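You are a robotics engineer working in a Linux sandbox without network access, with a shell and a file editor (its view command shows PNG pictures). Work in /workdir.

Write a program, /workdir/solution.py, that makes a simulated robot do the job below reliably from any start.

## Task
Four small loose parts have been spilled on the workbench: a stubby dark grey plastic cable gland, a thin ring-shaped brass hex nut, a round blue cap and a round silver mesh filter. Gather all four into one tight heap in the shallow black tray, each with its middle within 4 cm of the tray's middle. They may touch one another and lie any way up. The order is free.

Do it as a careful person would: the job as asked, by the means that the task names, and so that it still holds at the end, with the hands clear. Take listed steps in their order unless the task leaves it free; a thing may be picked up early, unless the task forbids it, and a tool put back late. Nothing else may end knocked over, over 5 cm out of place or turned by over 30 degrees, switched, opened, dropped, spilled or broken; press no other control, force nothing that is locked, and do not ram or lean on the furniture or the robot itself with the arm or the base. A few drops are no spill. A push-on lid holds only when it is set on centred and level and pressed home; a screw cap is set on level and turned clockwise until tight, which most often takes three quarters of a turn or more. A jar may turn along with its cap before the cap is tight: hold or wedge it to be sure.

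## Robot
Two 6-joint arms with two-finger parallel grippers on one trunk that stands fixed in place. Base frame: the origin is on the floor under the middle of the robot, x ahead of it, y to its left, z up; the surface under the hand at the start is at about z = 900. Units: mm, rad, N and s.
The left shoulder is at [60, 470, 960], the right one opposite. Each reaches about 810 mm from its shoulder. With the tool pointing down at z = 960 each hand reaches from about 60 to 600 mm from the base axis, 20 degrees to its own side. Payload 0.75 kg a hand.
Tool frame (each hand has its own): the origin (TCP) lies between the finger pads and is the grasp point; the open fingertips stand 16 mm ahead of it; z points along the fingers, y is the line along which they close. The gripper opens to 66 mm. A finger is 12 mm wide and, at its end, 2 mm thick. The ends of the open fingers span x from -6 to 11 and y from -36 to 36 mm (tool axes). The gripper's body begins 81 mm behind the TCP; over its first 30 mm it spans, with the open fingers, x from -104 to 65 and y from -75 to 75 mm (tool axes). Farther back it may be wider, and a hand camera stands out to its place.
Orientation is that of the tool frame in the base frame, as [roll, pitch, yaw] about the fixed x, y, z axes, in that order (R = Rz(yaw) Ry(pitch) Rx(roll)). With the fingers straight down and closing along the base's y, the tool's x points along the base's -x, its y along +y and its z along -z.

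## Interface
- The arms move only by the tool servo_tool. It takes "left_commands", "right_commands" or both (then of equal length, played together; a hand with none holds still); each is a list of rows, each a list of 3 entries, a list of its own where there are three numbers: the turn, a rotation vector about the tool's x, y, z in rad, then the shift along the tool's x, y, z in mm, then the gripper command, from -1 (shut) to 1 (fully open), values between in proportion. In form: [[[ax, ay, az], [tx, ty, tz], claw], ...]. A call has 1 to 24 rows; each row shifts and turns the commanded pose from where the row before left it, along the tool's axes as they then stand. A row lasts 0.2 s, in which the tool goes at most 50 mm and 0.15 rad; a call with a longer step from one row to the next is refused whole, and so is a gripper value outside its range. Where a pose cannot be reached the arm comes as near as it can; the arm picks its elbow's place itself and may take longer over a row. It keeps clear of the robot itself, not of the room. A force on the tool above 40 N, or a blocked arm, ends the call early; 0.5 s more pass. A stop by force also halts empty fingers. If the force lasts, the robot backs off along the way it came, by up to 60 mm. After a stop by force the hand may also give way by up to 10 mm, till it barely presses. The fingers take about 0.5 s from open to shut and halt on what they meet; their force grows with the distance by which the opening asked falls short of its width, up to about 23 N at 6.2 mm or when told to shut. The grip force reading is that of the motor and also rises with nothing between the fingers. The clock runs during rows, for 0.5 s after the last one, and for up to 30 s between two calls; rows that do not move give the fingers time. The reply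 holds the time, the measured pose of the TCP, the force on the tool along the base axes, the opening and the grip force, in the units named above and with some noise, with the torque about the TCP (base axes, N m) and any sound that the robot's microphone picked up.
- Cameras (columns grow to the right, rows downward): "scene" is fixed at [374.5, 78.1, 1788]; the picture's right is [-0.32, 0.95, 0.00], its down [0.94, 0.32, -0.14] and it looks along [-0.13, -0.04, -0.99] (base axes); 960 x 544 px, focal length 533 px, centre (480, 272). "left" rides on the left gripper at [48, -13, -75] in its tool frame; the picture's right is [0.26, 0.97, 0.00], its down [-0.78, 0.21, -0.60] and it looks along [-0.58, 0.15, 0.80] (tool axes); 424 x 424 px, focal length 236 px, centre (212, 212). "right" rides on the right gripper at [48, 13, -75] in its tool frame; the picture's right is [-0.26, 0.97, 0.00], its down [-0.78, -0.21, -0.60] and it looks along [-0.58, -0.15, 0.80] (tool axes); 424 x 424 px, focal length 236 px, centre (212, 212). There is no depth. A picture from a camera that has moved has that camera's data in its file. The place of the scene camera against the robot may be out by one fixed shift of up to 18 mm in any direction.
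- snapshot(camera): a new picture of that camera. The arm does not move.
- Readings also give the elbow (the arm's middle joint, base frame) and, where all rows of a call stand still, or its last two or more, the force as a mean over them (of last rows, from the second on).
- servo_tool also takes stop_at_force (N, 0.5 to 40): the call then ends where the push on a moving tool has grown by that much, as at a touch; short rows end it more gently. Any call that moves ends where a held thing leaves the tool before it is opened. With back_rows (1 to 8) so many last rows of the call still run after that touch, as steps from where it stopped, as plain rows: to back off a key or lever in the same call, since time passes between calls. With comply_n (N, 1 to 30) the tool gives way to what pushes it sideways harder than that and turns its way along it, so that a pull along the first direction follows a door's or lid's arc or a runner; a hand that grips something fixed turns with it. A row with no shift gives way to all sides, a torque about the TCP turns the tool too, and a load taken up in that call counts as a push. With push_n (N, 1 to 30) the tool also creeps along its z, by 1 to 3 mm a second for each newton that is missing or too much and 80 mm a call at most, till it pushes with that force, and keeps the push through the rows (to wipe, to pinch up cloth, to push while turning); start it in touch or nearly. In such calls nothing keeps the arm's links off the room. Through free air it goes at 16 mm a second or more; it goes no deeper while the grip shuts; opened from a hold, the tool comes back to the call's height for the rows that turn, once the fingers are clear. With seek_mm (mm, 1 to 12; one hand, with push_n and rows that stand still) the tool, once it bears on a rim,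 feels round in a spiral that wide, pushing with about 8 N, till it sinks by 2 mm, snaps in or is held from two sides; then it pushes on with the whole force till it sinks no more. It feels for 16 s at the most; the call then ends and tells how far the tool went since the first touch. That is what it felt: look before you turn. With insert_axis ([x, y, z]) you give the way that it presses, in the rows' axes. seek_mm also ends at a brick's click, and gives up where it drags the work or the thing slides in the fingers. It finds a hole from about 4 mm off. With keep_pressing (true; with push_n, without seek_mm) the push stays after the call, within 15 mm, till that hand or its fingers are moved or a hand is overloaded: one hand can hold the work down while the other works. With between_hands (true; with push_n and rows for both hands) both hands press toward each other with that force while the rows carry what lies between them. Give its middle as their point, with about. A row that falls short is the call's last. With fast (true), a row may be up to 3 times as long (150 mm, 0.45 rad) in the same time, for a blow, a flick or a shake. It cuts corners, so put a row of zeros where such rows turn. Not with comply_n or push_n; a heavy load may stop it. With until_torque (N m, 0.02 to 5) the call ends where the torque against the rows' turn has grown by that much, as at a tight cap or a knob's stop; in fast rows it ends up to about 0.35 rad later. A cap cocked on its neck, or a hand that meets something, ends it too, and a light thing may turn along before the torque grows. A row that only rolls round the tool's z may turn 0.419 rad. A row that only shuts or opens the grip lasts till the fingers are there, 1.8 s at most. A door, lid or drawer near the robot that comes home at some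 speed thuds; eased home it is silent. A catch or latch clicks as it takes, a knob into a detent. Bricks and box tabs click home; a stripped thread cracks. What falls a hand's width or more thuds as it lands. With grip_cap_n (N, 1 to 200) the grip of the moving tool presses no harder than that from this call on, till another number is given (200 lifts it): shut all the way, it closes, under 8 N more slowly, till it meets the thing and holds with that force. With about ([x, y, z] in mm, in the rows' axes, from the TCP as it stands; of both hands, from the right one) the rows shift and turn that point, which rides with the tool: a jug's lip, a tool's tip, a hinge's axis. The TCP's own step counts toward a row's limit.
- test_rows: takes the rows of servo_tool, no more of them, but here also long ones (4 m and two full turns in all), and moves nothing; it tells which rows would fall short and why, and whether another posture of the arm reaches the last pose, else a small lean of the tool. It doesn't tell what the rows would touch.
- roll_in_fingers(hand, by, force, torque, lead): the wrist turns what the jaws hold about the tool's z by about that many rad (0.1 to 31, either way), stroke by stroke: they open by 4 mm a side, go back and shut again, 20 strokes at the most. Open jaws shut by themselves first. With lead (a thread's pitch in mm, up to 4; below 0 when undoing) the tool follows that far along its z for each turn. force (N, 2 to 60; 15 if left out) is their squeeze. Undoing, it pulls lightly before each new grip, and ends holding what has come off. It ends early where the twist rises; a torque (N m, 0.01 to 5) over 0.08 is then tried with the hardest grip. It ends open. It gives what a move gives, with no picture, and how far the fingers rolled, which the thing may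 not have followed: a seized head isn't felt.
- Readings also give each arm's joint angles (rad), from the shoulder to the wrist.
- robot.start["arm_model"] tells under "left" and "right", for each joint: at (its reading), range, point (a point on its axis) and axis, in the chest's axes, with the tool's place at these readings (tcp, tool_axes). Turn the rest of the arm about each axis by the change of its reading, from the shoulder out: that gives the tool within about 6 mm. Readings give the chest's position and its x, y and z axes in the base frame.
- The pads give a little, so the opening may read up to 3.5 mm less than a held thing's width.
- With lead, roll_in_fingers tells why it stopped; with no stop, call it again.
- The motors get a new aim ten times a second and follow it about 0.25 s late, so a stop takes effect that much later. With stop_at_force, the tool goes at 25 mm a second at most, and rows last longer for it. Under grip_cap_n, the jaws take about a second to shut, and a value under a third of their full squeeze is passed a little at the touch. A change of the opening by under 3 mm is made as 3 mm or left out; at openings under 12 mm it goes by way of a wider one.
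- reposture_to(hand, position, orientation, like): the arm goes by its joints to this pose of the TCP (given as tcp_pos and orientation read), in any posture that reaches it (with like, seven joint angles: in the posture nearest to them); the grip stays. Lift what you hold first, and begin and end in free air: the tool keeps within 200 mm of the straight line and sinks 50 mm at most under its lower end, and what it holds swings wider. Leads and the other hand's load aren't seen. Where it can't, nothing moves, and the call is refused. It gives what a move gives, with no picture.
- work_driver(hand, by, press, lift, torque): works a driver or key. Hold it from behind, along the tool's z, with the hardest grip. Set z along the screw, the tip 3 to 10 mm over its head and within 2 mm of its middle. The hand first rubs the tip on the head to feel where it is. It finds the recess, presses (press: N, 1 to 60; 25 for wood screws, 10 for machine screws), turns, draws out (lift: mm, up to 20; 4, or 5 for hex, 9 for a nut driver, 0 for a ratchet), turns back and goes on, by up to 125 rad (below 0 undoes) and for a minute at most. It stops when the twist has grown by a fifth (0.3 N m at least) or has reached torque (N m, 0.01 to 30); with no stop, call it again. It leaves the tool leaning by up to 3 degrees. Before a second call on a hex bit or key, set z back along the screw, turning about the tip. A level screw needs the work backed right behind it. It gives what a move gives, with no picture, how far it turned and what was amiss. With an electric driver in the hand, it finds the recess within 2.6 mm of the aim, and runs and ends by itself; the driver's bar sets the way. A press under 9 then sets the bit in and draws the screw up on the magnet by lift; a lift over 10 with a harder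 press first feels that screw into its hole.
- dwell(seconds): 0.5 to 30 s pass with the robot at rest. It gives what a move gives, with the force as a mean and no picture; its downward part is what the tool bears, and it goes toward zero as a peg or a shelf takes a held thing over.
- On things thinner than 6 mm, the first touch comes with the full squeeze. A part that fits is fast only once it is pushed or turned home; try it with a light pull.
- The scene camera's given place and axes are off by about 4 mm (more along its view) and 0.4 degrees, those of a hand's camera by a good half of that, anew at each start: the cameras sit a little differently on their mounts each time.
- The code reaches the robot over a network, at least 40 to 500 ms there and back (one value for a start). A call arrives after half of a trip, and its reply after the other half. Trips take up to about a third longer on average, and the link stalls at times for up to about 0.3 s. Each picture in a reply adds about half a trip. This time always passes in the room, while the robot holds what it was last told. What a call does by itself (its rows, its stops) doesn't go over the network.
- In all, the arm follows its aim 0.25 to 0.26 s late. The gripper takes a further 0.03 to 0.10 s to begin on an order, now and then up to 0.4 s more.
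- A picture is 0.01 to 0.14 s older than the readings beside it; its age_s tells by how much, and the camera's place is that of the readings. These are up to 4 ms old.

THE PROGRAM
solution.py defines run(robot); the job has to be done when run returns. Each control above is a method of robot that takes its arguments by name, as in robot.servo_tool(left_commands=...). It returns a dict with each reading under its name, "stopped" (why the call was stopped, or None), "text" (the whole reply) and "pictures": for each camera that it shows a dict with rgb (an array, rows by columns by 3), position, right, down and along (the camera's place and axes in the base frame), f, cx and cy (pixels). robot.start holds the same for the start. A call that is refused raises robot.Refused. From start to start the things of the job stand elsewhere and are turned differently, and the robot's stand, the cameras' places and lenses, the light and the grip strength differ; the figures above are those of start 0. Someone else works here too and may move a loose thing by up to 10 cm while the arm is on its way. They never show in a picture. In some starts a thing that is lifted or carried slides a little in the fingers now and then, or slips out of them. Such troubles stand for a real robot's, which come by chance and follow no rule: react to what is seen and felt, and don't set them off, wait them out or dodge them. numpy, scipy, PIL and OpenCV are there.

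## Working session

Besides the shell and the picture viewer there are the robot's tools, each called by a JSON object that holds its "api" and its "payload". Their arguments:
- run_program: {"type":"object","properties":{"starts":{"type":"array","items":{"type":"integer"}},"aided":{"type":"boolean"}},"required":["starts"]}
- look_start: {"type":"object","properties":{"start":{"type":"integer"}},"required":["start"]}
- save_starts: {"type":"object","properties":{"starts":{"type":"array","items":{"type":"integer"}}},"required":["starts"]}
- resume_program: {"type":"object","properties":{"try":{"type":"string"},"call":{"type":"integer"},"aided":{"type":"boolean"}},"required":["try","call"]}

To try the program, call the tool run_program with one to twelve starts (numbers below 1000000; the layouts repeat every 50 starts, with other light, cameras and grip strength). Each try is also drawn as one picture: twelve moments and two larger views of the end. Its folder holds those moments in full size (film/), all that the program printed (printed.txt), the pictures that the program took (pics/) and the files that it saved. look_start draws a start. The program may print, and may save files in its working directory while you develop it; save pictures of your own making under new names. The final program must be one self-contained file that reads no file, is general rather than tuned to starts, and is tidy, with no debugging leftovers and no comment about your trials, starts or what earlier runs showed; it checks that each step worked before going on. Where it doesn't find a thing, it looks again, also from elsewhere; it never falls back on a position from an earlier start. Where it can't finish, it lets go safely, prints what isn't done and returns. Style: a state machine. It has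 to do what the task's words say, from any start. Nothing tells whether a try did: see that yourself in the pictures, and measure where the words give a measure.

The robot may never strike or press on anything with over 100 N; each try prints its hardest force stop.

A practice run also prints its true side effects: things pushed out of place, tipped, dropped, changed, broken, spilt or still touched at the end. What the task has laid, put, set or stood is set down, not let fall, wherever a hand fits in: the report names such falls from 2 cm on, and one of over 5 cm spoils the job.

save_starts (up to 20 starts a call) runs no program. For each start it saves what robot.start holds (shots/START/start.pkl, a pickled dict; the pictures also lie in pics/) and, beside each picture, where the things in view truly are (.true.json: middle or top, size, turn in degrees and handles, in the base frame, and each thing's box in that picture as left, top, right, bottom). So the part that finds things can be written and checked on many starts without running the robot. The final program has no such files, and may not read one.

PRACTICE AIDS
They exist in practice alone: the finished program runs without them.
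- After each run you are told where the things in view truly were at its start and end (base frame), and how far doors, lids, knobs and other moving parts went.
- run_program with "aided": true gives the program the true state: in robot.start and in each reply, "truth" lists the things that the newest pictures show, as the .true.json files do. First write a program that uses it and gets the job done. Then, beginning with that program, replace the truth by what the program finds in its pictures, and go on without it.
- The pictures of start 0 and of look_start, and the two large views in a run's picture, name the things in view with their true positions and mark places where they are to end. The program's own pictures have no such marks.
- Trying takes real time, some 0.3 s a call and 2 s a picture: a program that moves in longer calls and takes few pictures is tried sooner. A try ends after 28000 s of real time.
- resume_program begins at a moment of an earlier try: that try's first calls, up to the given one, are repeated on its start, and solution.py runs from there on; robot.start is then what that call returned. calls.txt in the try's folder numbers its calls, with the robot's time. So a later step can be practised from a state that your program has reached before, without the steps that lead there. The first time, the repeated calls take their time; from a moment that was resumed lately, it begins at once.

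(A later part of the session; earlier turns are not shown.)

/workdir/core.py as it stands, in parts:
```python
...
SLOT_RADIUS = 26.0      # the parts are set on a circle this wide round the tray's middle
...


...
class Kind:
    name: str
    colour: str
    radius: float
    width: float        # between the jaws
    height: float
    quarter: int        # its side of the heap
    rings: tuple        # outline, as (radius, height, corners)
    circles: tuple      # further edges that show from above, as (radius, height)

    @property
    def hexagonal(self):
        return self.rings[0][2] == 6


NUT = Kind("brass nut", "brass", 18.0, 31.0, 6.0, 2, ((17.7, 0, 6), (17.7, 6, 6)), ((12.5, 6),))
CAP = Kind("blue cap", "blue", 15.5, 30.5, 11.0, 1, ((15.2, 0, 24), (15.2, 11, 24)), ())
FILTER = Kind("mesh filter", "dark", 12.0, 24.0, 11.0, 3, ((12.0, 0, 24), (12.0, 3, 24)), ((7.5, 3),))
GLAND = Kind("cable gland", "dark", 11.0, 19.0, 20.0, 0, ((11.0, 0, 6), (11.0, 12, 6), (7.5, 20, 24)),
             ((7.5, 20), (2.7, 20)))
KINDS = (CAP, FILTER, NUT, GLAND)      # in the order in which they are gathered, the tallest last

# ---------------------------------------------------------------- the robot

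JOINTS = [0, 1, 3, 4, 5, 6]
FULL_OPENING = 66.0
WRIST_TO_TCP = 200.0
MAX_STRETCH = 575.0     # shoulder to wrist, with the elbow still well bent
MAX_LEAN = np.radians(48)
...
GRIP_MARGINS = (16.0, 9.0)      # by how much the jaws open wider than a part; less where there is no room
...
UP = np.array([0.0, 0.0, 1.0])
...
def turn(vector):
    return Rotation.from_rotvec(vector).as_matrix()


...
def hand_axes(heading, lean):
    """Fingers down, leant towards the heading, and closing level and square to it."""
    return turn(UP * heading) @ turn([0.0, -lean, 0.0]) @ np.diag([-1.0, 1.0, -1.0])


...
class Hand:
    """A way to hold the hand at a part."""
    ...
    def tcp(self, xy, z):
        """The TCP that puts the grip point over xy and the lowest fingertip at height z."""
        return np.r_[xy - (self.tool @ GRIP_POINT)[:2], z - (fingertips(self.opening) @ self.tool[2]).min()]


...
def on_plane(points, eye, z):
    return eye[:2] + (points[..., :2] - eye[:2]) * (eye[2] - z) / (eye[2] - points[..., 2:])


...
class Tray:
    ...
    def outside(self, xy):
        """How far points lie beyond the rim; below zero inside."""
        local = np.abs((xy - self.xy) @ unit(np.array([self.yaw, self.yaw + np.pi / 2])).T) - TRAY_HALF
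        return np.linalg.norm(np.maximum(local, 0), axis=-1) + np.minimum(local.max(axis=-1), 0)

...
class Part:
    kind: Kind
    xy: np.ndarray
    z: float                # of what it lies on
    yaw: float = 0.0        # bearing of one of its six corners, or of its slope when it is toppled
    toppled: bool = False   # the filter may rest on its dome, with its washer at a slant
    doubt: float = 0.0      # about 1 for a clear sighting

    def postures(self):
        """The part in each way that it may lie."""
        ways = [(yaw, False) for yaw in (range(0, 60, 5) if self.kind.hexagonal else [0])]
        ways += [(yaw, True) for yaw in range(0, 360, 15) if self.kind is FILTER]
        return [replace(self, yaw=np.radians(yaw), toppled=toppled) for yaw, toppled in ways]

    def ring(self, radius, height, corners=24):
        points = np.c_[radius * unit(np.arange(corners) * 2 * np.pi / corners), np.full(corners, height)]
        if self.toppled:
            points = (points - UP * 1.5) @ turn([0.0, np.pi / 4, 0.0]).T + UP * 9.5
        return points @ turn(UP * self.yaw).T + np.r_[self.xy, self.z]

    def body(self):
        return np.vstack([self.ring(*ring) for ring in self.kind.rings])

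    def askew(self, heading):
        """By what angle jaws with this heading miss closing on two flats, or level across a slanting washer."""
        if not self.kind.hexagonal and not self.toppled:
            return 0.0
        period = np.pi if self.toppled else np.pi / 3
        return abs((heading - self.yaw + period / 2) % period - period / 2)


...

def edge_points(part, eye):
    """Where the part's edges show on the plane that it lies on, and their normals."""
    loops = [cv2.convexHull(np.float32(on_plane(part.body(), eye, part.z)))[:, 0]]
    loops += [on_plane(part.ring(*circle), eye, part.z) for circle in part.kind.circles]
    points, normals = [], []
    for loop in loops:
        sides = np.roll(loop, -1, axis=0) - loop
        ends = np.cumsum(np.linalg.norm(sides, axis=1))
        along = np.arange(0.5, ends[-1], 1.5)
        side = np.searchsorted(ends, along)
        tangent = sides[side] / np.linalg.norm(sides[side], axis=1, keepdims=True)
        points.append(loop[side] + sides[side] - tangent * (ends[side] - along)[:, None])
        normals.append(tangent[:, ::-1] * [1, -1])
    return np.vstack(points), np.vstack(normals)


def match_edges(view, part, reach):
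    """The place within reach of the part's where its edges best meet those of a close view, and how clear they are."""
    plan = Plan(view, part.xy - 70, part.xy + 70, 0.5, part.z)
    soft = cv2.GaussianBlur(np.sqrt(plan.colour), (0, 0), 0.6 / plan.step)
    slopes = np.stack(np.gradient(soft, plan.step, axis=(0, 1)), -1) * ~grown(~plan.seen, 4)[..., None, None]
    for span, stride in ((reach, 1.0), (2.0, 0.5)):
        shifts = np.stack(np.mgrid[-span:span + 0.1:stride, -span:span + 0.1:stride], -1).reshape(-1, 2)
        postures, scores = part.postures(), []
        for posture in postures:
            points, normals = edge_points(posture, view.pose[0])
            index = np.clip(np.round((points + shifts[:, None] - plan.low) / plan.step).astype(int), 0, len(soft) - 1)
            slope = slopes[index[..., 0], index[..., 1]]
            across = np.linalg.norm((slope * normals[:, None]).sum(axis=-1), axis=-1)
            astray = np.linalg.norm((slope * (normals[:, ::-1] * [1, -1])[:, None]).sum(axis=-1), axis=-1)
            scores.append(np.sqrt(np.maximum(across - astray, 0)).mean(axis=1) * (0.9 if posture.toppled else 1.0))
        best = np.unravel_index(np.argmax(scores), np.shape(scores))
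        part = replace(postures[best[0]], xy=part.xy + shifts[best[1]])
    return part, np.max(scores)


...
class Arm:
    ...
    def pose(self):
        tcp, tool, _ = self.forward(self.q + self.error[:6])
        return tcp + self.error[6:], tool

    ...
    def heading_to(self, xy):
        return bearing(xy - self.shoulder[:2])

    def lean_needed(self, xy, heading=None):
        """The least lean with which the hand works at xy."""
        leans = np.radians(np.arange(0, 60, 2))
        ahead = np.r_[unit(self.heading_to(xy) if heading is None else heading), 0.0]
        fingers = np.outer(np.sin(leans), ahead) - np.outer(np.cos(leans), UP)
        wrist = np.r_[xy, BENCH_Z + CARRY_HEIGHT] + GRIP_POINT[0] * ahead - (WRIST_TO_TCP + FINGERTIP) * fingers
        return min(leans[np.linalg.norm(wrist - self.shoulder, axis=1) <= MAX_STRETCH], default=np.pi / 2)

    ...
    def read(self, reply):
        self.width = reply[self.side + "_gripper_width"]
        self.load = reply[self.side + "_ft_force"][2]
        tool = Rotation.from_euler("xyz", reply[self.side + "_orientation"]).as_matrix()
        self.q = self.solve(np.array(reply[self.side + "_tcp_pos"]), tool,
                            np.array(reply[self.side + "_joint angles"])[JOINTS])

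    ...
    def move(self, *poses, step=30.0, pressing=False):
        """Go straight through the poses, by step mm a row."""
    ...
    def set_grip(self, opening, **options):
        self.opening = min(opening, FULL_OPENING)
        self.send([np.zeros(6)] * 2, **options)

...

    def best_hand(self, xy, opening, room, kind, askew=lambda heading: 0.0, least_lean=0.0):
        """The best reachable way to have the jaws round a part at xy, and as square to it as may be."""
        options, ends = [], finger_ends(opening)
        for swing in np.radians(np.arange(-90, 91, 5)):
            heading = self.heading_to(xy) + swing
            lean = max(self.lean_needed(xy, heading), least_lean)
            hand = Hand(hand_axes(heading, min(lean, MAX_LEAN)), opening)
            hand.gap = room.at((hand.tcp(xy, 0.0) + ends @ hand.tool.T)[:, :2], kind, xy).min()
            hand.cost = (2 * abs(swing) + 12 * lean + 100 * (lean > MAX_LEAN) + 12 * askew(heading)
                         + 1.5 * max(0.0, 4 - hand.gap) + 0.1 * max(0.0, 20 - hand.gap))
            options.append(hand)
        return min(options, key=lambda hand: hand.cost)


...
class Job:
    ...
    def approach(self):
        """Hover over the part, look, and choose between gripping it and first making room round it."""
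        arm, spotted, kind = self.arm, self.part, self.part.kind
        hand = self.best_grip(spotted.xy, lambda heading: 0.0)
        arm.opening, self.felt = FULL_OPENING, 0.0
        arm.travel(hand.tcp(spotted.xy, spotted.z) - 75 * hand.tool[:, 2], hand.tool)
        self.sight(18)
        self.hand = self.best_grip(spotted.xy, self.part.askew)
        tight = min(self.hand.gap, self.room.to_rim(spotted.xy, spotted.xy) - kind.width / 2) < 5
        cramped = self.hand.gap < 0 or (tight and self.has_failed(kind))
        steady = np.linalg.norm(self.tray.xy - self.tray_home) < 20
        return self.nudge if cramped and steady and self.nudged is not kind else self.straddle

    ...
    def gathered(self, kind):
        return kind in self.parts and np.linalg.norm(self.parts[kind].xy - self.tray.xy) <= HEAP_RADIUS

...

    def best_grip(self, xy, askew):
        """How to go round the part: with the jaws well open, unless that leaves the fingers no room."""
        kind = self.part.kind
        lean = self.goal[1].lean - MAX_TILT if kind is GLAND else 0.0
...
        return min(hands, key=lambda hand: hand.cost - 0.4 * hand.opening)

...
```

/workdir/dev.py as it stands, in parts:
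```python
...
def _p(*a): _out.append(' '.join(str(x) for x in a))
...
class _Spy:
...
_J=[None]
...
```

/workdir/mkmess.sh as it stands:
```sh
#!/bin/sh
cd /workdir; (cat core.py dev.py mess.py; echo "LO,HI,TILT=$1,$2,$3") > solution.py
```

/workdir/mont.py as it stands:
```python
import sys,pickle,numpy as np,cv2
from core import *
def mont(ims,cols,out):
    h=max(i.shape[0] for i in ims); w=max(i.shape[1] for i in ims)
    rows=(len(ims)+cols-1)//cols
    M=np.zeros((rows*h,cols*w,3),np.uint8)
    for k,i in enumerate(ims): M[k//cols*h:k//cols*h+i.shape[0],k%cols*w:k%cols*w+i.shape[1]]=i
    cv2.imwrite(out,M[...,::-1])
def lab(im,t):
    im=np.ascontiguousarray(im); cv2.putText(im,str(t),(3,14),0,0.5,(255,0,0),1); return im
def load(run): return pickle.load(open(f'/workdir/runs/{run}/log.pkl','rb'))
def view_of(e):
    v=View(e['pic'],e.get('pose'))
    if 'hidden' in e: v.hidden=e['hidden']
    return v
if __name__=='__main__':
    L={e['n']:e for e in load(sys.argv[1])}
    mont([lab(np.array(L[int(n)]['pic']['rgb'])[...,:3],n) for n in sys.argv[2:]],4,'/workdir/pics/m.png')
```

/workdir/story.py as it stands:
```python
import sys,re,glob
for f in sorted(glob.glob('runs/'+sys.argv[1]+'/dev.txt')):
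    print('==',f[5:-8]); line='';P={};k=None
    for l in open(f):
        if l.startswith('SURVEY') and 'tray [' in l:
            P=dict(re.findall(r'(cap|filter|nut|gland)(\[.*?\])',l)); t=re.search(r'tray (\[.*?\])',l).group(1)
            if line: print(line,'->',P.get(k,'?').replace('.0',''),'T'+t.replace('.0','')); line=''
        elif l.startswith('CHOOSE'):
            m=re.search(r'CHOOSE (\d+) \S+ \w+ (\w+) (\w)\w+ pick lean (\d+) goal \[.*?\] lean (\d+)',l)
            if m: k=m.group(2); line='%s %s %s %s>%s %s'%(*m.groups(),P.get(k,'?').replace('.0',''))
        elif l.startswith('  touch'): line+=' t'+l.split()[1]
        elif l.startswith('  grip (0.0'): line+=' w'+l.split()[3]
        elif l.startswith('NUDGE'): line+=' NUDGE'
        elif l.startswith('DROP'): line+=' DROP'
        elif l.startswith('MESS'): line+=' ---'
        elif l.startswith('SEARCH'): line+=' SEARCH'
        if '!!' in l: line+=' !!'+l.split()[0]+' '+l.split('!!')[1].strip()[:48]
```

View /workdir/pics/m.png

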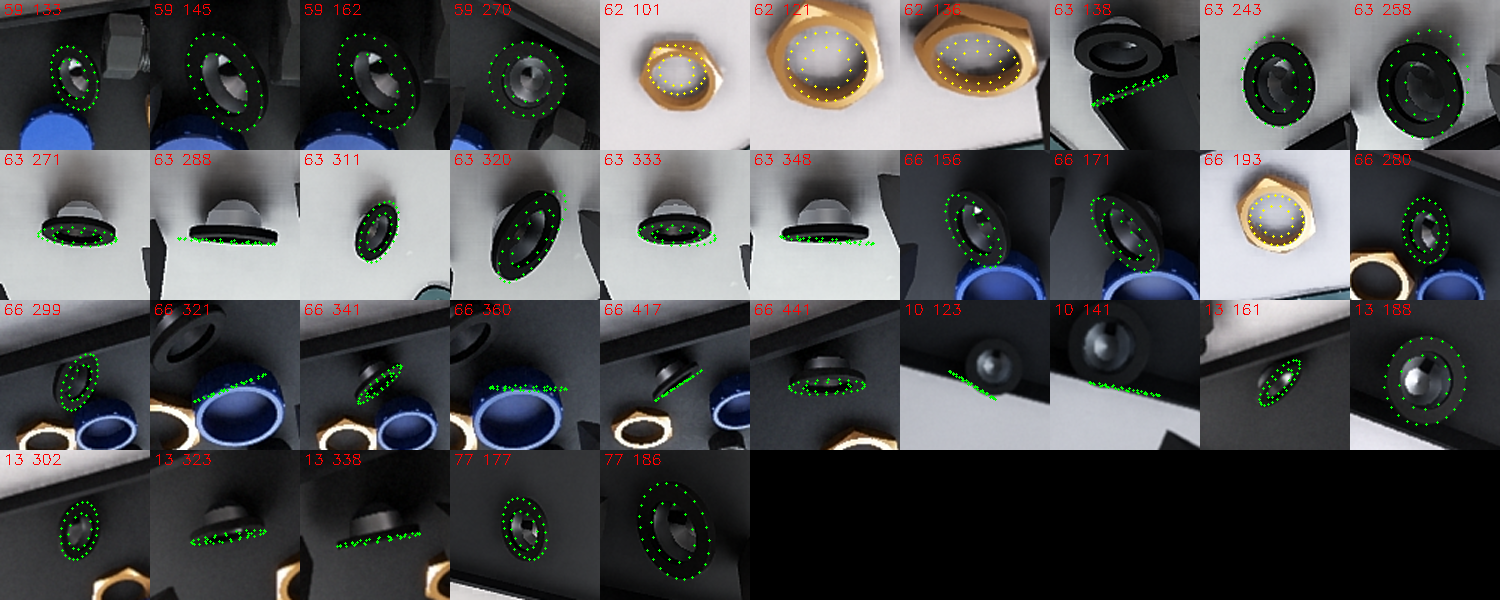

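```bash
cd /workdir && export OMP_NUM_THREADS=1; python3 - <<'EOF'
s = open('core.py').read()
def rep(a, b, n=1):
    global s
    assert s.count(a) == n, (a, s.count(a))
    s = s.replace(a, b)
def between(a, b, new):
    global s
    i = s.index(a); j = s.index(b, i)
    s = s[:i] + new + s[j:]
between("def edge_points(", "def match_edges(", '''def edge_points(part, eye):
    """Where the part's edges show on the plane that it lies on, and their normals."""
    def hull(body):
        return cv2.convexHull(np.float32(on_plane(body, eye, part.z)))[:, 0]
    outline = hull(part.body())
    loops = [(outline, 0)] + [(hull(part.ring(*circle)), 1) for circle in part.kind.circles]
    if part.toppled:
        loops.append((hull(np.vstack([part.ring(*ring) for ring in TOPPLED_DOME])), -1))
    edges = []
    for loop, within in loops:
        sides = np.roll(loop, -1, axis=0) - loop
        ends = np.cumsum(np.linalg.norm(sides, axis=1))
        along = np.arange(0.5, ends[-1], 1.5)
        side = np.searchsorted(ends, along)
        tangent = sides[side] / np.linalg.norm(sides[side], axis=1, keepdims=True)
        points = loop[side] + sides[side] - tangent * (ends[side] - along)[:, None]
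        shows = [not within or within * cv2.pointPolygonTest(outline, point, True) > 1 for point in points.tolist()]
        edges.append(np.c_[points, tangent[:, ::-1] * [1, -1]][shows])
    return np.hsplit(np.vstack(edges), 2)


''')
rep("points = (points - UP * 1.5) @ turn([0.0, np.pi / 4, 0.0]).T + UP * 9.5", "points = points @ turn([0.0, TOPPLED_SLOPE, 0.0]).T + UP * TOPPLED_HEIGHT")
rep('''the tallest last
''', '''the tallest last

# The filter may also rest on its dome and on the edge of its washer, which then slopes.
TOPPLED_SLOPE = np.radians(45)
TOPPLED_HEIGHT = 8.0
TOPPLED_DOME = ((7.2, 0), (6.5, -5), (3.5, -7.5))
''')
rep("    toppled: bool = False   # the filter may rest on its dome, with its washer at a slant\n", "    toppled: bool = False\n")
open('core.py', 'w').write(s)
EOF
cat > t_geo.py <<'EOF'
from mont import *
import core
C=[('018_start63',n) for n in (243,258,271,288,311,320,333,348)]+[('018_start59',145),('018_start66',280),('018_start66',441),('010_start77',186)]
Ls={r:{e['n']:e for e in load(r)} for r in set(r for r,_ in C)}
V=[]
for r,n in C:
    e=Ls[r][n]; V.append((view_of(e),Part(FILTER,e['xy'],900+2*(Tray(**e['tray']).outside(e['xy'])<0))))
for sl in (35,40,45,50):
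    row=[]
    for h in (3,5,6.5,8):
        core.TOPPLED_SLOPE=np.radians(sl); core.TOPPLED_HEIGHT=h
        row.append(np.mean([match_edges(v,p,8)[1] for v,p in V]))
    print(sl,np.round(row,3))
EOF
python3 t_geo.py
```

```text
35 [0.314 0.308 0.301 0.293]
40 [0.354 0.341 0.327 0.312]
45 [0.379 0.372 0.358 0.348]
50 [0.354 0.343 0.338 0.326]
```

```bash
cd /workdir && export OMP_NUM_THREADS=1; python3 t_hand.py '01[567]*' | cut -c1-300; python3 t_hand.py '018_start[56][3-9]' '010*' | cut -c1-520
```

```text
upright 75 [1.94234397 3.70255636 6.51279634]
018_start59 133:T285 c0.21 e1 h6; 138:T285 c0.23 e2 h6; 145:T285 c0.23 e2 h6; 154:T285 c0.23 e2 h6; 162:T300 c0.23 e3 h6; 248:T285 c0.26 e2 h6; 270:T210 c0.25 e1 h5; 277:T210 c0.27 e1 h5
018_start63 240:T300 c0.42 e2 h6; 243:T300 c0.41 e2 h6; 250:T300 c0.34 e3 h6; 258:T300 c0.35 e3 h6; 268:T15 c0.44 e3 h6; 271:T15 c0.46 e3 h6; 280:T15 c0.43 e2 h6; 288:T15 c0.46 e2 h6; 298:T15 c0.45 e2 h6; 311:T120 c0.41 e1 h6; 314:T105 c0.40 e0 h6; 320:T135 c0.33 e4 h6; 330:T30 c0.41 e3 h6; 333:T15 c0.40 e3 h6; 340:T30 c0.39 e3 h6; 348:T15 c0.37 e1 h6
018_start66 153:T330 c0.22 e1 h6; 156:T315 c0.23 e2 h6; 162:T330 c0.22 e2 h6; 171:T330 c0.25 e2 h6; 180:T315 c0.25 e3 h6; 193:u0 c0.30 e165 h8; 263:T315 c0.23 e3 h6; 280:T270 c0.25 e0 h6; 283:T270 c0.25 e0 h6; 299:T90 c0.26 e1 h6; 318:T45 c0.23 e1 h6; 321:T330 c0.18 e27 h6; 329:T0 c0.21 e30 h6; 341:T45 c0.23 e2 h6; 356:T45 c0.24 e2 h6; 360:T0 c0.20 e24 h6; 371:T315 c0.18 e31 h6; 417:T30 c0.26 e4 h6; 436:T345 c0.29 e2 h6; 441:T345 c0.27 e2 h6; 448:T345 c0.24 e5 h6
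010_start10 123:T105 c0.27 e2 h6; 138:T105 c0.25 e1 h6; 141:T105 c0.26 e1 h6; 147:T90 c0.30 e1 h6
010_start13 161:T135 c0.23 e7 h6; 184:T135 c0.25 e2 h6; 188:T120 c0.26 e1 h6; 195:u0 c0.24 e4 h6; 302:T180 c0.21 e5 h6; 320:T75 c0.21 e3 h6; 323:T75 c0.25 e2 h6; 330:T75 c0.20 e2 h6; 338:T75 c0.22 e3 h6
010_start77 163:u0 c0.43 e7 h12; 177:T225 c0.23 e4 h6; 180:T75 c0.24 e6 h6; 186:T225 c0.22 e3 h6
upright 45 [2.4502853  6.05480764 8.91897344]
```

```bash
cd /workdir && export OMP_NUM_THREADS=1; python3 - <<'EOF'
s = open('core.py').read()
def rep(a, b, n=1):
    global s
    assert s.count(a) == n, (a, s.count(a))
    s = s.replace(a, b)
rep("HEAP_RADIUS = 34.0      # a part seen within this counts as gathered\n", "HEAP_RADIUS = 40.0\n")
rep("    height: float\n    quarter", "    height: float\n    leeway: float       # how far its middle may be from where it is seen\n    quarter")
rep('18.0, 31.0, 6.0, 2,', '18.0, 31.0, 6.0, 4.0, 2,')
rep('15.5, 30.5, 11.0, 1,', '15.5, 30.5, 11.0, 4.0, 1,')
rep('12.0, 24.0, 11.0, 3,', '12.0, 24.0, 11.0, 6.0, 3,')
rep('11.0, 19.0, 20.0, 0,', '11.0, 19.0, 20.0, 7.0, 0,')
rep("np.linalg.norm(self.parts[kind].xy - self.tray.xy) <= HEAP_RADIUS", "np.linalg.norm(self.parts[kind].xy - self.tray.xy) <= HEAP_RADIUS - kind.leeway")
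rep("kind, askew=lambda heading: 0.0, least_lean=0.0):", "kind, square_to=None, least_lean=0.0):")
rep('''"""The best reachable way to have the jaws round a part at xy, and as square to it as may be."""''',
    '''"""The best reachable way to have the jaws round a part at xy, square to a sighting of it if one is given."""''')
rep('''            hand.cost = (2 * abs(swing) + 12 * lean + 100 * (lean > MAX_LEAN) + 12 * askew(heading)
                         + 1.5 * max(0.0, 4 - hand.gap) + 0.1 * max(0.0, 20 - hand.gap))
''', '''            hand.cost = (2 * abs(swing) + 12 * lean + 100 * (lean > MAX_LEAN)
                         + 1.5 * max(0.0, 4 - hand.gap) + 0.1 * max(0.0, 20 - hand.gap))
            if square_to:
                hand.cost += (20 if square_to.toppled else 12) * square_to.askew(heading)
''')
rep("hand = self.best_grip(spotted.xy, lambda heading: 0.0)", "hand = self.best_grip(spotted.xy)")
rep("self.best_grip(spotted.xy, self.part.askew)", "self.best_grip(spotted.xy, square_to=self.part)")
rep("def best_grip(self, xy, askew):", "def best_grip(self, xy, square_to=None):")
rep('''        hands = [self.arm.best_hand(xy, kind.width + margin, self.room, kind, askew, lean) for margin in GRIP_MARGINS]
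''', '''        hands = [self.arm.best_hand(xy, kind.width + margin, self.room, kind, square_to, lean)
                 for margin in GRIP_MARGINS]
''')
open('core.py', 'w').write(s)
EOF
awk 'length>120{print FILENAME": "FNR": "length}' core.py; python3 t_seq.py '01[5]*' | cut -c1-300; sed -n 1,30p t_scene.py | head -30; python3 t_scene.py 2>&1 | tail -8 | cut -c1-200
```

```text
import pickle,json,time,sys,os
from core import *
N={'brass nut':'brass back nut','blue cap':'thread cap','mesh filter':'mesh filter','cable gland':'cable gland'}
D={k:[] for k in KINDS}; MM=[]
for i in sorted(map(int,os.listdir('shots'))):
    s=pickle.load(open(f'shots/{i}/start.pkl','rb'))
    T={x['name']:x for x in json.load(open(f'shots/{i}/pics/000_scene.true.json'))['things'] if 'centre' in x}
    v=View(s['pictures']['scene']); tr=find_tray(v); o=[]
    if tr is None: o.append('notray(spot %s)'%(spot_tray(v) is not None)); tr=spot_tray(v)
    if tr is not None:
        off=tr.xy-T['antistatic tray']['centre'][:2]
        P=find_parts(Plan(v,*WORK_AREA,1.0),tr)
        for k in KINDS:
            if N[k.name] not in T: o.append('(hidden %s%s)'%(k.name[-3:],' FALSE %.1f'%P[k].doubt if k in P else '')); continue
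            if k not in P: o.append('MISS '+k.name); continue
            e=np.linalg.norm(P[k].xy-off-T[N[k.name]]['centre'][:2]); D[k].append(P[k].doubt)
            if e>7 or P[k].doubt>2.3: o.append('%s e%.0f d%.1f'%(k.name,e,P[k].doubt))
    class R:
        start=s; Refused=KeyError
        def snapshot(self,camera): return s
    for side in('right','left'):
        a=Arm(R(),side); a.look(); m=a.mount-a.stated_mount; MM.append(m)
        if not m.any(): o.append('nomount '+side)
    if o: print(i,o)
for k in KINDS: print(k.name,np.percentile(D[k],[50,90,100]).round(1))
print(np.std(MM,axis=0),np.linalg.norm(MM,axis=1).max())
73106 ['nomount left']
73109 ['nomount left']
73129 ['brass nut e7 d0.8']
blue cap [0.7 1.7 3.1]
mesh filter [0.6 1.  2.9]
brass nut [1.1 1.3 2.2]
cable gland [1.3 1.7 2.5]
[1.74348709 1.34526009 2.1300021 ] 7.703720682668227
```

```bash
cd /workdir && export OMP_NUM_THREADS=1; python3 t_scene.py 2>&1 | grep -v "^[0-9]* \['nomount [a-z]*'\]$" | cut -c1-160; ./mkmess.sh -22 16 0.7
```

```text
4 ['MISS blue cap', 'mesh filter e8 d0.7']
9 ['MISS blue cap', 'nomount left']
15 ['blue cap e4 d2.7', 'mesh filter e565 d2.9', 'nomount right', 'nomount left']
19 ['MISS blue cap']
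24 ['MISS mesh filter']
26 ['notray(spot False)']
51 ['cable gland e3 d2.5']
52 ['blue cap e1 d2.6', 'MISS mesh filter', 'nomount right']
53 ['MISS brass nut']
59 ['blue cap e2 d2.5', 'MISS mesh filter', 'nomount left']
63 ['blue cap e1 d3.1']
64 ['nomount right', 'nomount left']
68 ['MISS blue cap']
1012 ['cable gland e253 d1.3', 'nomount right', 'nomount left']
1015 ['nomount right', 'nomount left']
1017 ['MISS mesh filter']
1018 ['nomount right', 'nomount left']
73104 ['mesh filter e8 d0.2']
73129 ['brass nut e7 d0.8']
blue cap [0.7 1.7 3.1]
mesh filter [0.6 1.  2.9]
brass nut [1.1 1.3 2.2]
cable gland [1.3 1.7 2.5]
[1.74348709 1.34526009 2.1300021 ] 7.703720682668227
```

{"api": "run_program", "payload": {"starts": [62,63,66,72], "aided": true}}

```text
start 62: the program ran to its end; ended at 395 s after 199 calls; force stops 0; side effects: none; picture: runs/019_start62/film.png
truly, at the start (base frame, mm): brass back nut middle [462.0, 221.0, 903.0], turned 70.0 degrees; antistatic tray top [365.0, 24.0, 902.0], turned 101.0 degrees; cable gland middle [404.0, 256.0, 910.0], turned -93.0 degrees; thread cap middle [310.0, -130.0, 905.0], turned -10.0 degrees; mesh filter middle [436.0, -189.0, 905.0], turned 144.0 degrees; antistatic tray middle [365.0, 24.0, 906.0], turned 101.0 degrees; flash button middle [577.0, -243.0, 943.0], slid to -0.0 (shut 0.0, open 2.0); display lens middle [628.0, 162.0, 904.0], turned 145.0 degrees; programmer lid middle [649.0, -200.0, 959.0], turned to -0.0 degrees (shut 0.0, open 105.0); board programmer middle [635.0, -200.0, 927.0], turned -90.0 degrees
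truly, at the end (base frame, mm): brass back nut middle [348.0, 8.0, 905.0], turned -13.0 degrees; antistatic tray top [366.0, 24.0, 902.0], turned 101.0 degrees; cable gland middle [390.0, 36.0, 912.0], turned -14.0 degrees; thread cap middle [347.0, 43.0, 907.0], turned 47.0 degrees; mesh filter middle [384.0, 6.0, 907.0], turned -174.0 degrees; bench scale tare button middle [569.0, -685.0, 919.0], slid to -0.0 (shut 0.0, open 2.0); top stock drawer middle [499.0, -720.0, 779.0], slid to 0.0 (shut 0.0, open 475.0); bench scale middle [655.0, -630.0, 909.0], turned -90.0 degrees; measuring jug middle [640.0, -900.0, 977.0], turned -90.0 degrees
truly, parts that move: flash button slides from 0 (shut) to 2 (open) mm: -0 at the start, -0 to -0 on the way, -0 at the end; programmer lid turns from 0 (shut) to 105 (open) degrees: -0 at the start, -0 to -0 on the way, -0 at the end; hand pump plunger slides from 0 (shut) to 35 (open) mm: -0 at the start, -0 to -0 on the way, -0 at the end; right double base unit door turns from 0 (shut) to 108 (open) degrees: 0 at the start, 0 to 0 on the way, 0 at the end; red vent tap turns from 0 (shut) to 90 (open) degrees: 90 at the start, 90 to 90 on the way, 90 at the end; meter power button slides from 0 (shut) to 1 (open) mm: -0 at the start, -0 to -0 on the way, -0 at the end; brass union nut turns from 0 (shut) to 360 (open) degrees: -0 at the start, -0 to -0 on the way, -0 at the end; bench scale tare button slides from 0 (shut) to 2 (open) mm: -0 at the start, -0 to -0 on the way, -0 at the end
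All four parts are in the heap.

start 63: the program ran to its end; ended at 385 s after 234 calls; force stops 0; side effects: none; picture: runs/019_start63/film.png
truly, at the start (base frame, mm): brass back nut middle [435.0, 312.0, 903.0], turned -7.0 degrees; antistatic tray top [450.0, 57.0, 902.0], turned -93.0 degrees; cable gland middle [353.0, 300.0, 910.0], turned -25.0 degrees; thread cap middle [310.0, 82.0, 905.0], turned 38.0 degrees; mesh filter middle [450.0, -211.0, 905.0], turned 77.0 degrees; antistatic tray middle [450.0, 57.0, 906.0], turned -93.0 degrees; flash button middle [577.0, -243.0, 943.0], slid to -0.0 (shut 0.0, open 2.0); display lens middle [628.0, 162.0, 904.0], turned 145.0 degrees; programmer lid middle [649.0, -200.0, 959.0], turned to -0.0 degrees (shut 0.0, open 105.0); board programmer middle [635.0, -200.0, 927.0], turned -90.0 degrees; white probe lead middle [694.0, 286.0, 905.0]
truly, at the end (base frame, mm): brass back nut middle [426.0, 34.0, 905.0], turned -74.0 degrees; antistatic tray top [448.0, 50.0, 902.0], turned -92.0 degrees; cable gland middle [467.0, 73.0, 911.0], turned -5.0 degrees; thread cap middle [453.0, 62.0, 917.0], turned 95.0 degrees; mesh filter middle [467.0, 34.0, 907.0], turned -47.0 degrees; bench scale tare button middle [569.0, -685.0, 919.0], slid to -0.0 (shut 0.0, open 2.0); top stock drawer middle [499.0, -720.0, 779.0], slid to 0.0 (shut 0.0, open 475.0); bench scale middle [655.0, -630.0, 909.0], turned -90.0 degrees; measuring jug middle [640.0, -900.0, 977.0], turned -90.0 degrees; red vent tap middle [622.0, -442.0, 953.0], turned to 90.0 degrees (shut 0.0, open 90.0)
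truly, parts that move: flash button slides from 0 (shut) to 2 (open) mm: -0 at the start, -0 to -0 on the way, -0 at the end; programmer lid turns from 0 (shut) to 105 (open) degrees: -0 at the start, -0 to -0 on the way, -0 at the end; top stock drawer slides from 0 (shut) to 475 (open) mm: 0 at the start, 0 to 0 on the way, 0 at the end; hand pump plunger slides from 0 (shut) to 35 (open) mm: -0 at the start, -0 to -0 on the way, -0 at the end; red vent tap turns from 0 (shut) to 90 (open) degrees: 90 at the start, 90 to 90 on the way, 90 at the end; meter power button slides from 0 (shut) to 1 (open) mm: -0 at the start, -0 to -0 on the way, -0 at the end; bench scale tare button slides from 0 (shut) to 2 (open) mm: -0 at the start, -0 to -0 on the way, -0 at the end
All four parts are in the heap.

start 66: the program ran to its end; ended at 443 s after 233 calls; force stops 0; side effects: none; picture: runs/019_start66/film.png
truly, at the start (base frame, mm): brass back nut middle [534.0, 285.0, 903.0], turned 101.0 degrees; antistatic tray top [442.0, 45.0, 902.0], turned -88.0 degrees; cable gland middle [357.0, 292.0, 910.0], turned 47.0 degrees; thread cap middle [410.0, -147.0, 905.0], turned 44.0 degrees; mesh filter middle [453.0, -227.0, 905.0], turned -149.0 degrees; antistatic tray middle [442.0, 45.0, 906.0], turned -88.0 degrees; flash button middle [627.0, -243.0, 943.0], slid to -0.0 (shut 0.0, open 2.0); failed resin print middle [627.0, 964.0, 917.0], turned -65.0 degrees
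truly, at the end (base frame, mm): brass back nut middle [429.0, 22.0, 905.0], turned 45.0 degrees; antistatic tray top [448.0, 40.0, 902.0], turned -89.0 degrees; cable gland middle [469.0, 58.0, 911.0], turned 140.0 degrees; thread cap middle [425.0, 58.0, 907.0], turned 36.0 degrees; mesh filter middle [465.0, 23.0, 907.0], turned 169.0 degrees; bench scale tare button middle [619.0, -685.0, 919.0], slid to -0.0 (shut 0.0, open 2.0); top stock drawer middle [549.0, -720.0, 779.0], slid to 0.0 (shut 0.0, open 475.0)
truly, parts that move: flash button slides from 0 (shut) to 2 (open) mm: -0 at the start, -0 to -0 on the way, -0 at the end; top stock drawer slides from 0 (shut) to 475 (open) mm: 0 at the start, 0 to 0 on the way, 0 at the end; programmer lid turns from 0 (shut) to 105 (open) degrees: -0 at the start, -0 to -0 on the way, -0 at the end; hand pump plunger slides from 0 (shut) to 35 (open) mm: -0 at the start, -0 to -0 on the way, -0 at the end; red vent tap turns from 0 (shut) to 90 (open) degrees: 90 at the start, 90 to 90 on the way, 90 at the end; right double base unit door turns from 0 (shut) to 108 (open) degrees: 0 at the start, 0 to 0 on the way, 0 at the end; left double base unit door turns from 0 (shut) to 108 (open) degrees: 0 at the start, 0 to 0 on the way, 0 at the end; bench scale tare button slides from 0 (shut) to 2 (open) mm: -0 at the start, -0 to -0 on the way, -0 at the end
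All four parts are in the heap.

start 72: the program ran to its end; ended at 469 s after 267 calls; force stops 0; side effects: none; picture: runs/019_start72/film.png
truly, at the start (base frame, mm): brass back nut middle [456.0, 231.0, 903.0], turned 9.0 degrees; antistatic tray top [453.0, -45.0, 902.0], turned 99.0 degrees; cable gland middle [361.0, 190.0, 910.0], turned 19.0 degrees; thread cap middle [332.0, -71.0, 905.0], turned -164.0 degrees; mesh filter middle [457.0, -194.0, 905.0], turned 37.0 degrees; antistatic tray middle [453.0, -45.0, 906.0], turned 99.0 degrees; flash button middle [577.0, -343.0, 943.0], slid to -0.0 (shut 0.0, open 2.0); display lens middle [628.0, 62.0, 904.0], turned 145.0 degrees; programmer lid middle [649.0, -300.0, 959.0], turned to -0.0 degrees (shut 0.0, open 105.0); board programmer middle [635.0, -300.0, 927.0], turned -90.0 degrees
truly, at the end (base frame, mm): brass back nut middle [442.0, -62.0, 905.0], turned 56.0 degrees; antistatic tray top [451.0, -39.0, 902.0], turned 98.0 degrees; cable gland middle [476.0, -28.0, 911.0], turned 74.0 degrees; thread cap middle [437.0, -26.0, 907.0], turned -138.0 degrees; mesh filter middle [471.0, -57.0, 908.0], turned 77.0 degrees; bench scale tare button middle [569.0, -785.0, 919.0], slid to -0.0 (shut 0.0, open 2.0); red vent tap middle [622.0, -542.0, 953.0], turned to 90.0 degrees (shut 0.0, open 90.0); top stock drawer middle [499.0, -820.0, 779.0], slid to 0.0 (shut 0.0, open 475.0); bench scale middle [655.0, -730.0, 909.0], turned -90.0 degrees; air proof tester middle [630.0, -500.0, 942.0], turned -90.0 degrees; brass port plug middle [666.0, -534.0, 960.0], turned -90.0 degrees
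truly, parts that move: flash button slides from 0 (shut) to 2 (open) mm: -0 at the start, -0 to -0 on the way, -0 at the end; programmer lid turns from 0 (shut) to 105 (open) degrees: -0 at the start, -0 to -0 on the way, -0 at the end; red vent tap turns from 0 (shut) to 90 (open) degrees: 90 at the start, 90 to 90 on the way, 90 at the end; hand pump plunger slides from 0 (shut) to 35 (open) mm: -0 at the start, -0 to -0 on the way, -0 at the end; right double base unit door turns from 0 (shut) to 108 (open) degrees: 0 at the start, 0 to 0 on the way, 0 at the end; bench scale tare button slides from 0 (shut) to 2 (open) mm: -0 at the start, -0 to -0 on the way, -0 at the end; top stock drawer slides from 0 (shut) to 475 (open) mm: 0 at the start, 0 to 0 on the way, 0 at the end
Trouble: the mesh filter is not in the jaws
All four parts are in the heap.
```

```bash
cd /workdir && python3 story.py '019*' | awk '/==/{p=0;print} /---/{p=1;next} p' | cut -c1-170; grep -c TOPPLED runs/019*/dev.txt; cat > mess2.py <<'EOF'


# ======== practice scenario: let only the filter fall, tilted, up to three times ========
class Messy(Job):
    def __init__(s,r):
        super().__init__(r); s.drops=0
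        s.rng=np.random.default_rng(int(abs(r.start['right_tcp_pos'][0]*10+r.start['left_tcp_pos'][1]*1000)))
    def choose(s):
        if s.drops<3 and FILTER in s.parts and not s.parts[FILTER].toppled: s.tries[FILTER]=0
        return super().choose()
    def carry(s):
        if s.part.kind is not FILTER or s.drops>=3: return super().carry()
        s.drops+=1; tcp,tool=s.arm.pose(); xy=tcp[:2]+(s.tray.xy-tcp[:2])*s.rng.uniform(0.1,0.6)
        h=Hand(hand_axes(s.arm.heading_to(xy),np.radians(55) if -tool[2,2]>0.9 else s.arm.lean_needed(xy)),24)
        s.arm.move((h.tcp(xy,945),h.tool)); _p('DROP'); s.arm.set_grip(45)
        return s.survey
def run(robot):
    try:
        _J[0]=Messy(_Spy(robot)); _J[0].run()
    finally:
        open('dev.txt','w').write('\n'.join(_out)+'\n')
        _pk.dump(_LOG,open('log.pkl','wb'))
EOF
cat core.py dev.py mess2.py > solution.py
```

```text
== 019_start62
95 cap l 0>0 [23, 41] t1.3 w29.6 t0.1 -> [-19, 21] T[366, 28]
120 filter l 14>8 [99, 20] t1.5 w22.8 t0.9 -> [18, -18] T[366, 28]
145 nut l 20>2 [105, -9] t1.7 w30.3 t0.7 -> [-19, -16] T[367, 27]
172 gland r 12>20 [64, -50] t0.7 w18.7 t0.6 -> [24, 12] T[367, 28]
== 019_start63
108 cap r 0>32 [-88, -143] t0.2 w29.7 t0.8 -> [-20, 18] T[444, 58]
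135 filter r 18>30 [80, -138] t0.0 w23.0 t1.0 -> [20, -17] T[444, 58]
161 nut l 12>8 [92, 77] t3.8 w31.0 t-1.0 -> [-19, -16] T[444, 58]
186 gland l 16>6 [-5, -51] t1.5 t1.3 t1.5 w22.3 t-0.5 -> [18, 26] T[441, 51]
== 019_start66
111 cap l 28>4 [51, -47] t2.3 w29.4 t5.2 -> [-25, 19] T[448, 38]
139 filter l 2>18 [-51, 6] t1.4 t1.2 w23.1 t0.2 -> [16, -16] T[450, 37]
178 nut l 22>14 [101, 60] t1.8 w30.4 t2.3 -> [-19, -19] T[450, 37]
206 gland l 2>12 [-116, -31] t1.4 w19.9 t0.0 -> [24, 20] T[451, 37]
== 019_start72
99 cap r 16>12 [59, -37] t0.7 w29.8 t-0.0 -> [-16, 15] T[451, -44]
128 filter r 12>12 [-51, 48] t0.6 w0.0 !!GRASP the mesh filter is not in the jaws -> [-59, 52] T[451, -42]
148 filter r 12>12 [-59, 52] t-11.8 NUDGE -> [-67, 52] T[451, -42]
167 nut r 4>6 [-38, -10] t0.4 w30.3 t0.1 -> [-8, -24] T[448, -40]
195 gland l 0>36 [-52, 103] t1.8 w22.9 t-0.3 -> [29, 9] T[448, -40]
223 filter r 12>14 [-64, 50] t-11.3 NUDGE -> [-62, 52] T[448, -40]
241 filter r 12>14 [-62, 52] t0.8 w22.9 t-0.2 -> [25, -16] T[448, -39]
runs/019_start62/dev.txt:0
runs/019_start63/dev.txt:0
runs/019_start66/dev.txt:4
runs/019_start72/dev.txt:4
```

{"api": "run_program", "payload": {"starts": [52,64,67,70], "aided": true}}

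```text
start 52: the program ran to its end; ended at 590 s after 296 calls; force stops 0; side effects: none; picture: runs/020_start52/film.png
truly, at the start (base frame, mm): brass back nut middle [455.0, 149.0, 903.0], turned -37.0 degrees; antistatic tray top [433.0, -15.0, 902.0], turned -87.0 degrees; cable gland middle [301.0, 97.0, 910.0], turned -169.0 degrees; thread cap middle [316.0, -31.0, 905.0], turned -26.0 degrees; mesh filter middle [462.0, -171.0, 905.0], turned 132.0 degrees; antistatic tray middle [433.0, -15.0, 906.0], turned -87.0 degrees; flash button middle [577.0, -293.0, 943.0], slid to -0.0 (shut 0.0, open 2.0); programmer lid middle [649.0, -250.0, 959.0], turned to -0.0 degrees (shut 0.0, open 105.0); board programmer middle [635.0, -250.0, 927.0], turned -90.0 degrees; display lens middle [628.0, 112.0, 904.0], turned 145.0 degrees; hand pump plunger middle [666.0, -410.0, 1022.0], slid to -0.0 (shut 0.0, open 35.0)
truly, at the end (base frame, mm): brass back nut middle [426.0, -36.0, 905.0], turned -30.0 degrees; antistatic tray top [447.0, -14.0, 902.0], turned -87.0 degrees; cable gland middle [459.0, -7.0, 912.0], turned -141.0 degrees; thread cap middle [427.0, 1.0, 907.0], turned -17.0 degrees; mesh filter middle [461.0, -29.0, 907.0], turned -176.0 degrees; bench scale tare button middle [569.0, -735.0, 919.0], slid to -0.0 (shut 0.0, open 2.0); top stock drawer middle [499.0, -770.0, 779.0], slid to 0.0 (shut 0.0, open 475.0); bench scale middle [655.0, -680.0, 909.0], turned -90.0 degrees
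truly, parts that move: flash button slides from 0 (shut) to 2 (open) mm: -0 at the start, -0 to -0 on the way, -0 at the end; programmer lid turns from 0 (shut) to 105 (open) degrees: -0 at the start, -0 to -0 on the way, -0 at the end; hand pump plunger slides from 0 (shut) to 35 (open) mm: -0 at the start, -0 to -0 on the way, -0 at the end; right double base unit door turns from 0 (shut) to 108 (open) degrees: 0 at the start, 0 to 0 on the way, 0 at the end; red vent tap turns from 0 (shut) to 90 (open) degrees: 90 at the start, 90 to 90 on the way, 90 at the end; brass union nut turns from 0 (shut) to 360 (open) degrees: -0 at the start, -0 to -0 on the way, -0 at the end; bench scale tare button slides from 0 (shut) to 2 (open) mm: -0 at the start, -0 to -0 on the way, -0 at the end; top stock drawer slides from 0 (shut) to 475 (open) mm: 0 at the start, 0 to 0 on the way, 0 at the end
Trouble: the mesh filter is not in the jaws
Trouble: the mesh filter is not where it was seen
All four parts are in the heap.

start 64: the program ran to its end; ended at 398 s after 213 calls; force stops 0; side effects: none; picture: runs/020_start64/film.png
truly, at the start (base frame, mm): brass back nut middle [405.0, 150.0, 903.0], turned -124.0 degrees; antistatic tray top [356.0, -36.0, 902.0], turned -11.0 degrees; cable gland middle [296.0, 214.0, 910.0], turned 38.0 degrees; thread cap middle [291.0, -195.0, 905.0], turned 79.0 degrees; mesh filter middle [347.0, -249.0, 905.0], turned -74.0 degrees; antistatic tray middle [356.0, -36.0, 906.0], turned -11.0 degrees; display lens middle [628.0, 62.0, 904.0], turned 145.0 degrees; flash button middle [577.0, -343.0, 943.0], slid to -0.0 (shut 0.0, open 2.0); programmer lid middle [649.0, -300.0, 959.0], turned to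 -0.0 degrees (shut 0.0, open 105.0); board programmer middle [635.0, -300.0, 927.0], turned -90.0 degrees
truly, at the end (base frame, mm): brass back nut middle [338.0, -56.0, 905.0], turned -157.0 degrees; antistatic tray top [355.0, -38.0, 902.0], turned -11.0 degrees; cable gland middle [372.0, -20.0, 912.0], turned 51.0 degrees; thread cap middle [341.0, -15.0, 907.0], turned 131.0 degrees; mesh filter middle [368.0, -59.0, 907.0], turned 64.0 degrees; bench scale tare button middle [569.0, -785.0, 919.0], slid to -0.0 (shut 0.0, open 2.0); red vent tap middle [622.0, -542.0, 953.0], turned to 90.0 degrees (shut 0.0, open 90.0); top stock drawer middle [499.0, -820.0, 779.0], slid to 0.0 (shut 0.0, open 475.0); bench scale middle [655.0, -730.0, 909.0], turned -90.0 degrees; air proof tester middle [630.0, -500.0, 942.0], turned -90.0 degrees; brass port plug middle [666.0, -534.0, 960.0], turned -90.0 degrees
truly, parts that move: flash button slides from 0 (shut) to 2 (open) mm: -0 at the start, -0 to -0 on the way, -0 at the end; programmer lid turns from 0 (shut) to 105 (open) degrees: -0 at the start, -0 to -0 on the way, -0 at the end; red vent tap turns from 0 (shut) to 90 (open) degrees: 90 at the start, 90 to 90 on the way, 90 at the end; right double base unit door turns from 0 (shut) to 108 (open) degrees: 0 at the start, 0 to 0 on the way, 0 at the end; hand pump plunger slides from 0 (shut) to 35 (open) mm: -0 at the start, -0 to -0 on the way, -0 at the end; left double base unit door turns from 0 (shut) to 108 (open) degrees: 0 at the start, 0 to 0 on the way, 0 at the end; bench scale tare button slides from 0 (shut) to 2 (open) mm: -0 at the start, -0 to -0 on the way, -0 at the end; top stock drawer slides from 0 (shut) to 475 (open) mm: 0 at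 the start, 0 to 0 on the way, 0 at the end
All four parts are in the heap.

start 67: the program ran to its end; ended at 594 s after 278 calls; force stops 0; side effects: none; picture: runs/020_start67/film.png
truly, at the start (base frame, mm): brass back nut middle [498.0, 249.0, 903.0], turned -78.0 degrees; antistatic tray top [422.0, 27.0, 902.0], turned -90.0 degrees; cable gland middle [419.0, 198.0, 910.0], turned -172.0 degrees; thread cap middle [309.0, -101.0, 905.0], turned 176.0 degrees; mesh filter middle [343.0, -194.0, 905.0], turned 128.0 degrees; antistatic tray middle [422.0, 27.0, 906.0], turned -90.0 degrees; flash button middle [577.0, -243.0, 943.0], slid to -0.0 (shut 0.0, open 2.0); failed resin print middle [577.0, 964.0, 917.0], turned -65.0 degrees; programmer lid middle [650.0, -200.0, 959.0], turned to -0.0 degrees (shut 0.0, open 105.0); board programmer middle [635.0, -200.0, 927.0], turned -90.0 degrees; printed meter cover middle [665.0, 523.0, 928.0], turned 2.0 degrees
truly, at the end (base frame, mm): brass back nut middle [427.0, -8.0, 905.0], turned -110.0 degrees; antistatic tray top [439.0, 15.0, 902.0], turned -91.0 degrees; cable gland middle [464.0, 34.0, 912.0], turned -169.0 degrees; thread cap middle [444.0, 18.0, 907.0], turned 160.0 degrees; mesh filter middle [466.0, 0.0, 908.0], turned -152.0 degrees; bench scale tare button middle [569.0, -685.0, 919.0], slid to -0.0 (shut 0.0, open 2.0); top stock drawer middle [499.0, -720.0, 779.0], slid to 0.0 (shut 0.0, open 475.0); bench scale middle [655.0, -630.0, 909.0], turned -90.0 degrees; measuring jug middle [640.0, -900.0, 977.0], turned -90.0 degrees
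truly, parts that move: flash button slides from 0 (shut) to 2 (open) mm: -0 at the start, -0 to -0 on the way, -0 at the end; programmer lid turns from 0 (shut) to 105 (open) degrees: -0 at the start, -0 to -0 on the way, -0 at the end; red vent tap turns from 0 (shut) to 90 (open) degrees: 90 at the start, 90 to 90 on the way, 90 at the end; hand pump plunger slides from 0 (shut) to 35 (open) mm: -0 at the start, -0 to -0 on the way, -0 at the end; bench scale tare button slides from 0 (shut) to 2 (open) mm: -0 at the start, -0 to -0 on the way, -0 at the end; top stock drawer slides from 0 (shut) to 475 (open) mm: 0 at the start, 0 to 0 on the way, 0 at the end
Trouble: stopped in row 2 (left hand): the held thing left the tool; the commanded pose is now the measured one
Trouble: the mesh filter is not in the jaws
Trouble: the mesh filter is not where it was seen
All four parts are in the heap.

start 70: the program ran to its end; ended at 410 s after 221 calls; force stops 0; side effects: none; picture: runs/020_start70/film.png
truly, at the start (base frame, mm): brass back nut middle [498.0, 228.0, 903.0], turned 161.0 degrees; antistatic tray top [450.0, 28.0, 902.0], turned -100.0 degrees; cable gland middle [384.0, 218.0, 910.0], turned -119.0 degrees; thread cap middle [307.0, -203.0, 905.0], turned 100.0 degrees; mesh filter middle [417.0, -242.0, 905.0], turned 21.0 degrees; antistatic tray middle [450.0, 28.0, 906.0], turned -100.0 degrees; failed resin print middle [577.0, 914.0, 917.0], turned -65.0 degrees; flash button middle [577.0, -293.0, 943.0], slid to -0.0 (shut 0.0, open 2.0); programmer lid middle [650.0, -250.0, 959.0], turned to -0.0 degrees (shut 0.0, open 105.0); board programmer middle [635.0, -250.0, 927.0], turned -90.0 degrees; display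 lens middle [628.0, 112.0, 904.0], turned 145.0 degrees
truly, at the end (base frame, mm): brass back nut middle [446.0, 9.0, 905.0], turned 140.0 degrees; antistatic tray top [455.0, 34.0, 902.0], turned -98.0 degrees; cable gland middle [475.0, 52.0, 912.0], turned -76.0 degrees; thread cap middle [447.0, 45.0, 908.0], turned 107.0 degrees; mesh filter middle [478.0, 23.0, 908.0], turned -126.0 degrees; bench scale tare button middle [569.0, -735.0, 919.0], slid to -0.0 (shut 0.0, open 2.0); top stock drawer middle [499.0, -770.0, 779.0], slid to 0.0 (shut 0.0, open 475.0); red vent tap middle [622.0, -492.0, 953.0], turned to 90.0 degrees (shut 0.0, open 90.0); bench scale middle [655.0, -680.0, 909.0], turned -90.0 degrees; brass port plug middle [666.0, -484.0, 960.0], turned -90.0 degrees; air proof tester middle [630.0, -450.0, 942.0], turned -90.0 degrees
truly, parts that move: flash button slides from 0 (shut) to 2 (open) mm: -0 at the start, -0 to -0 on the way, -0 at the end; programmer lid turns from 0 (shut) to 105 (open) degrees: -0 at the start, -0 to -0 on the way, -0 at the end; bench scale tare button slides from 0 (shut) to 2 (open) mm: -0 at the start, -0 to -0 on the way, -0 at the end; red vent tap turns from 0 (shut) to 90 (open) degrees: 90 at the start, 90 to 90 on the way, 90 at the end; hand pump plunger slides from 0 (shut) to 35 (open) mm: -0 at the start, -0 to -0 on the way, -0 at the end; top stock drawer slides from 0 (shut) to 475 (open) mm: 0 at the start, 0 to 0 on the way, 0 at the end
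Trouble: stopped in row 10 (right hand): the held thing left the tool; the commanded pose is now the measured one
All four parts are in the heap.
```

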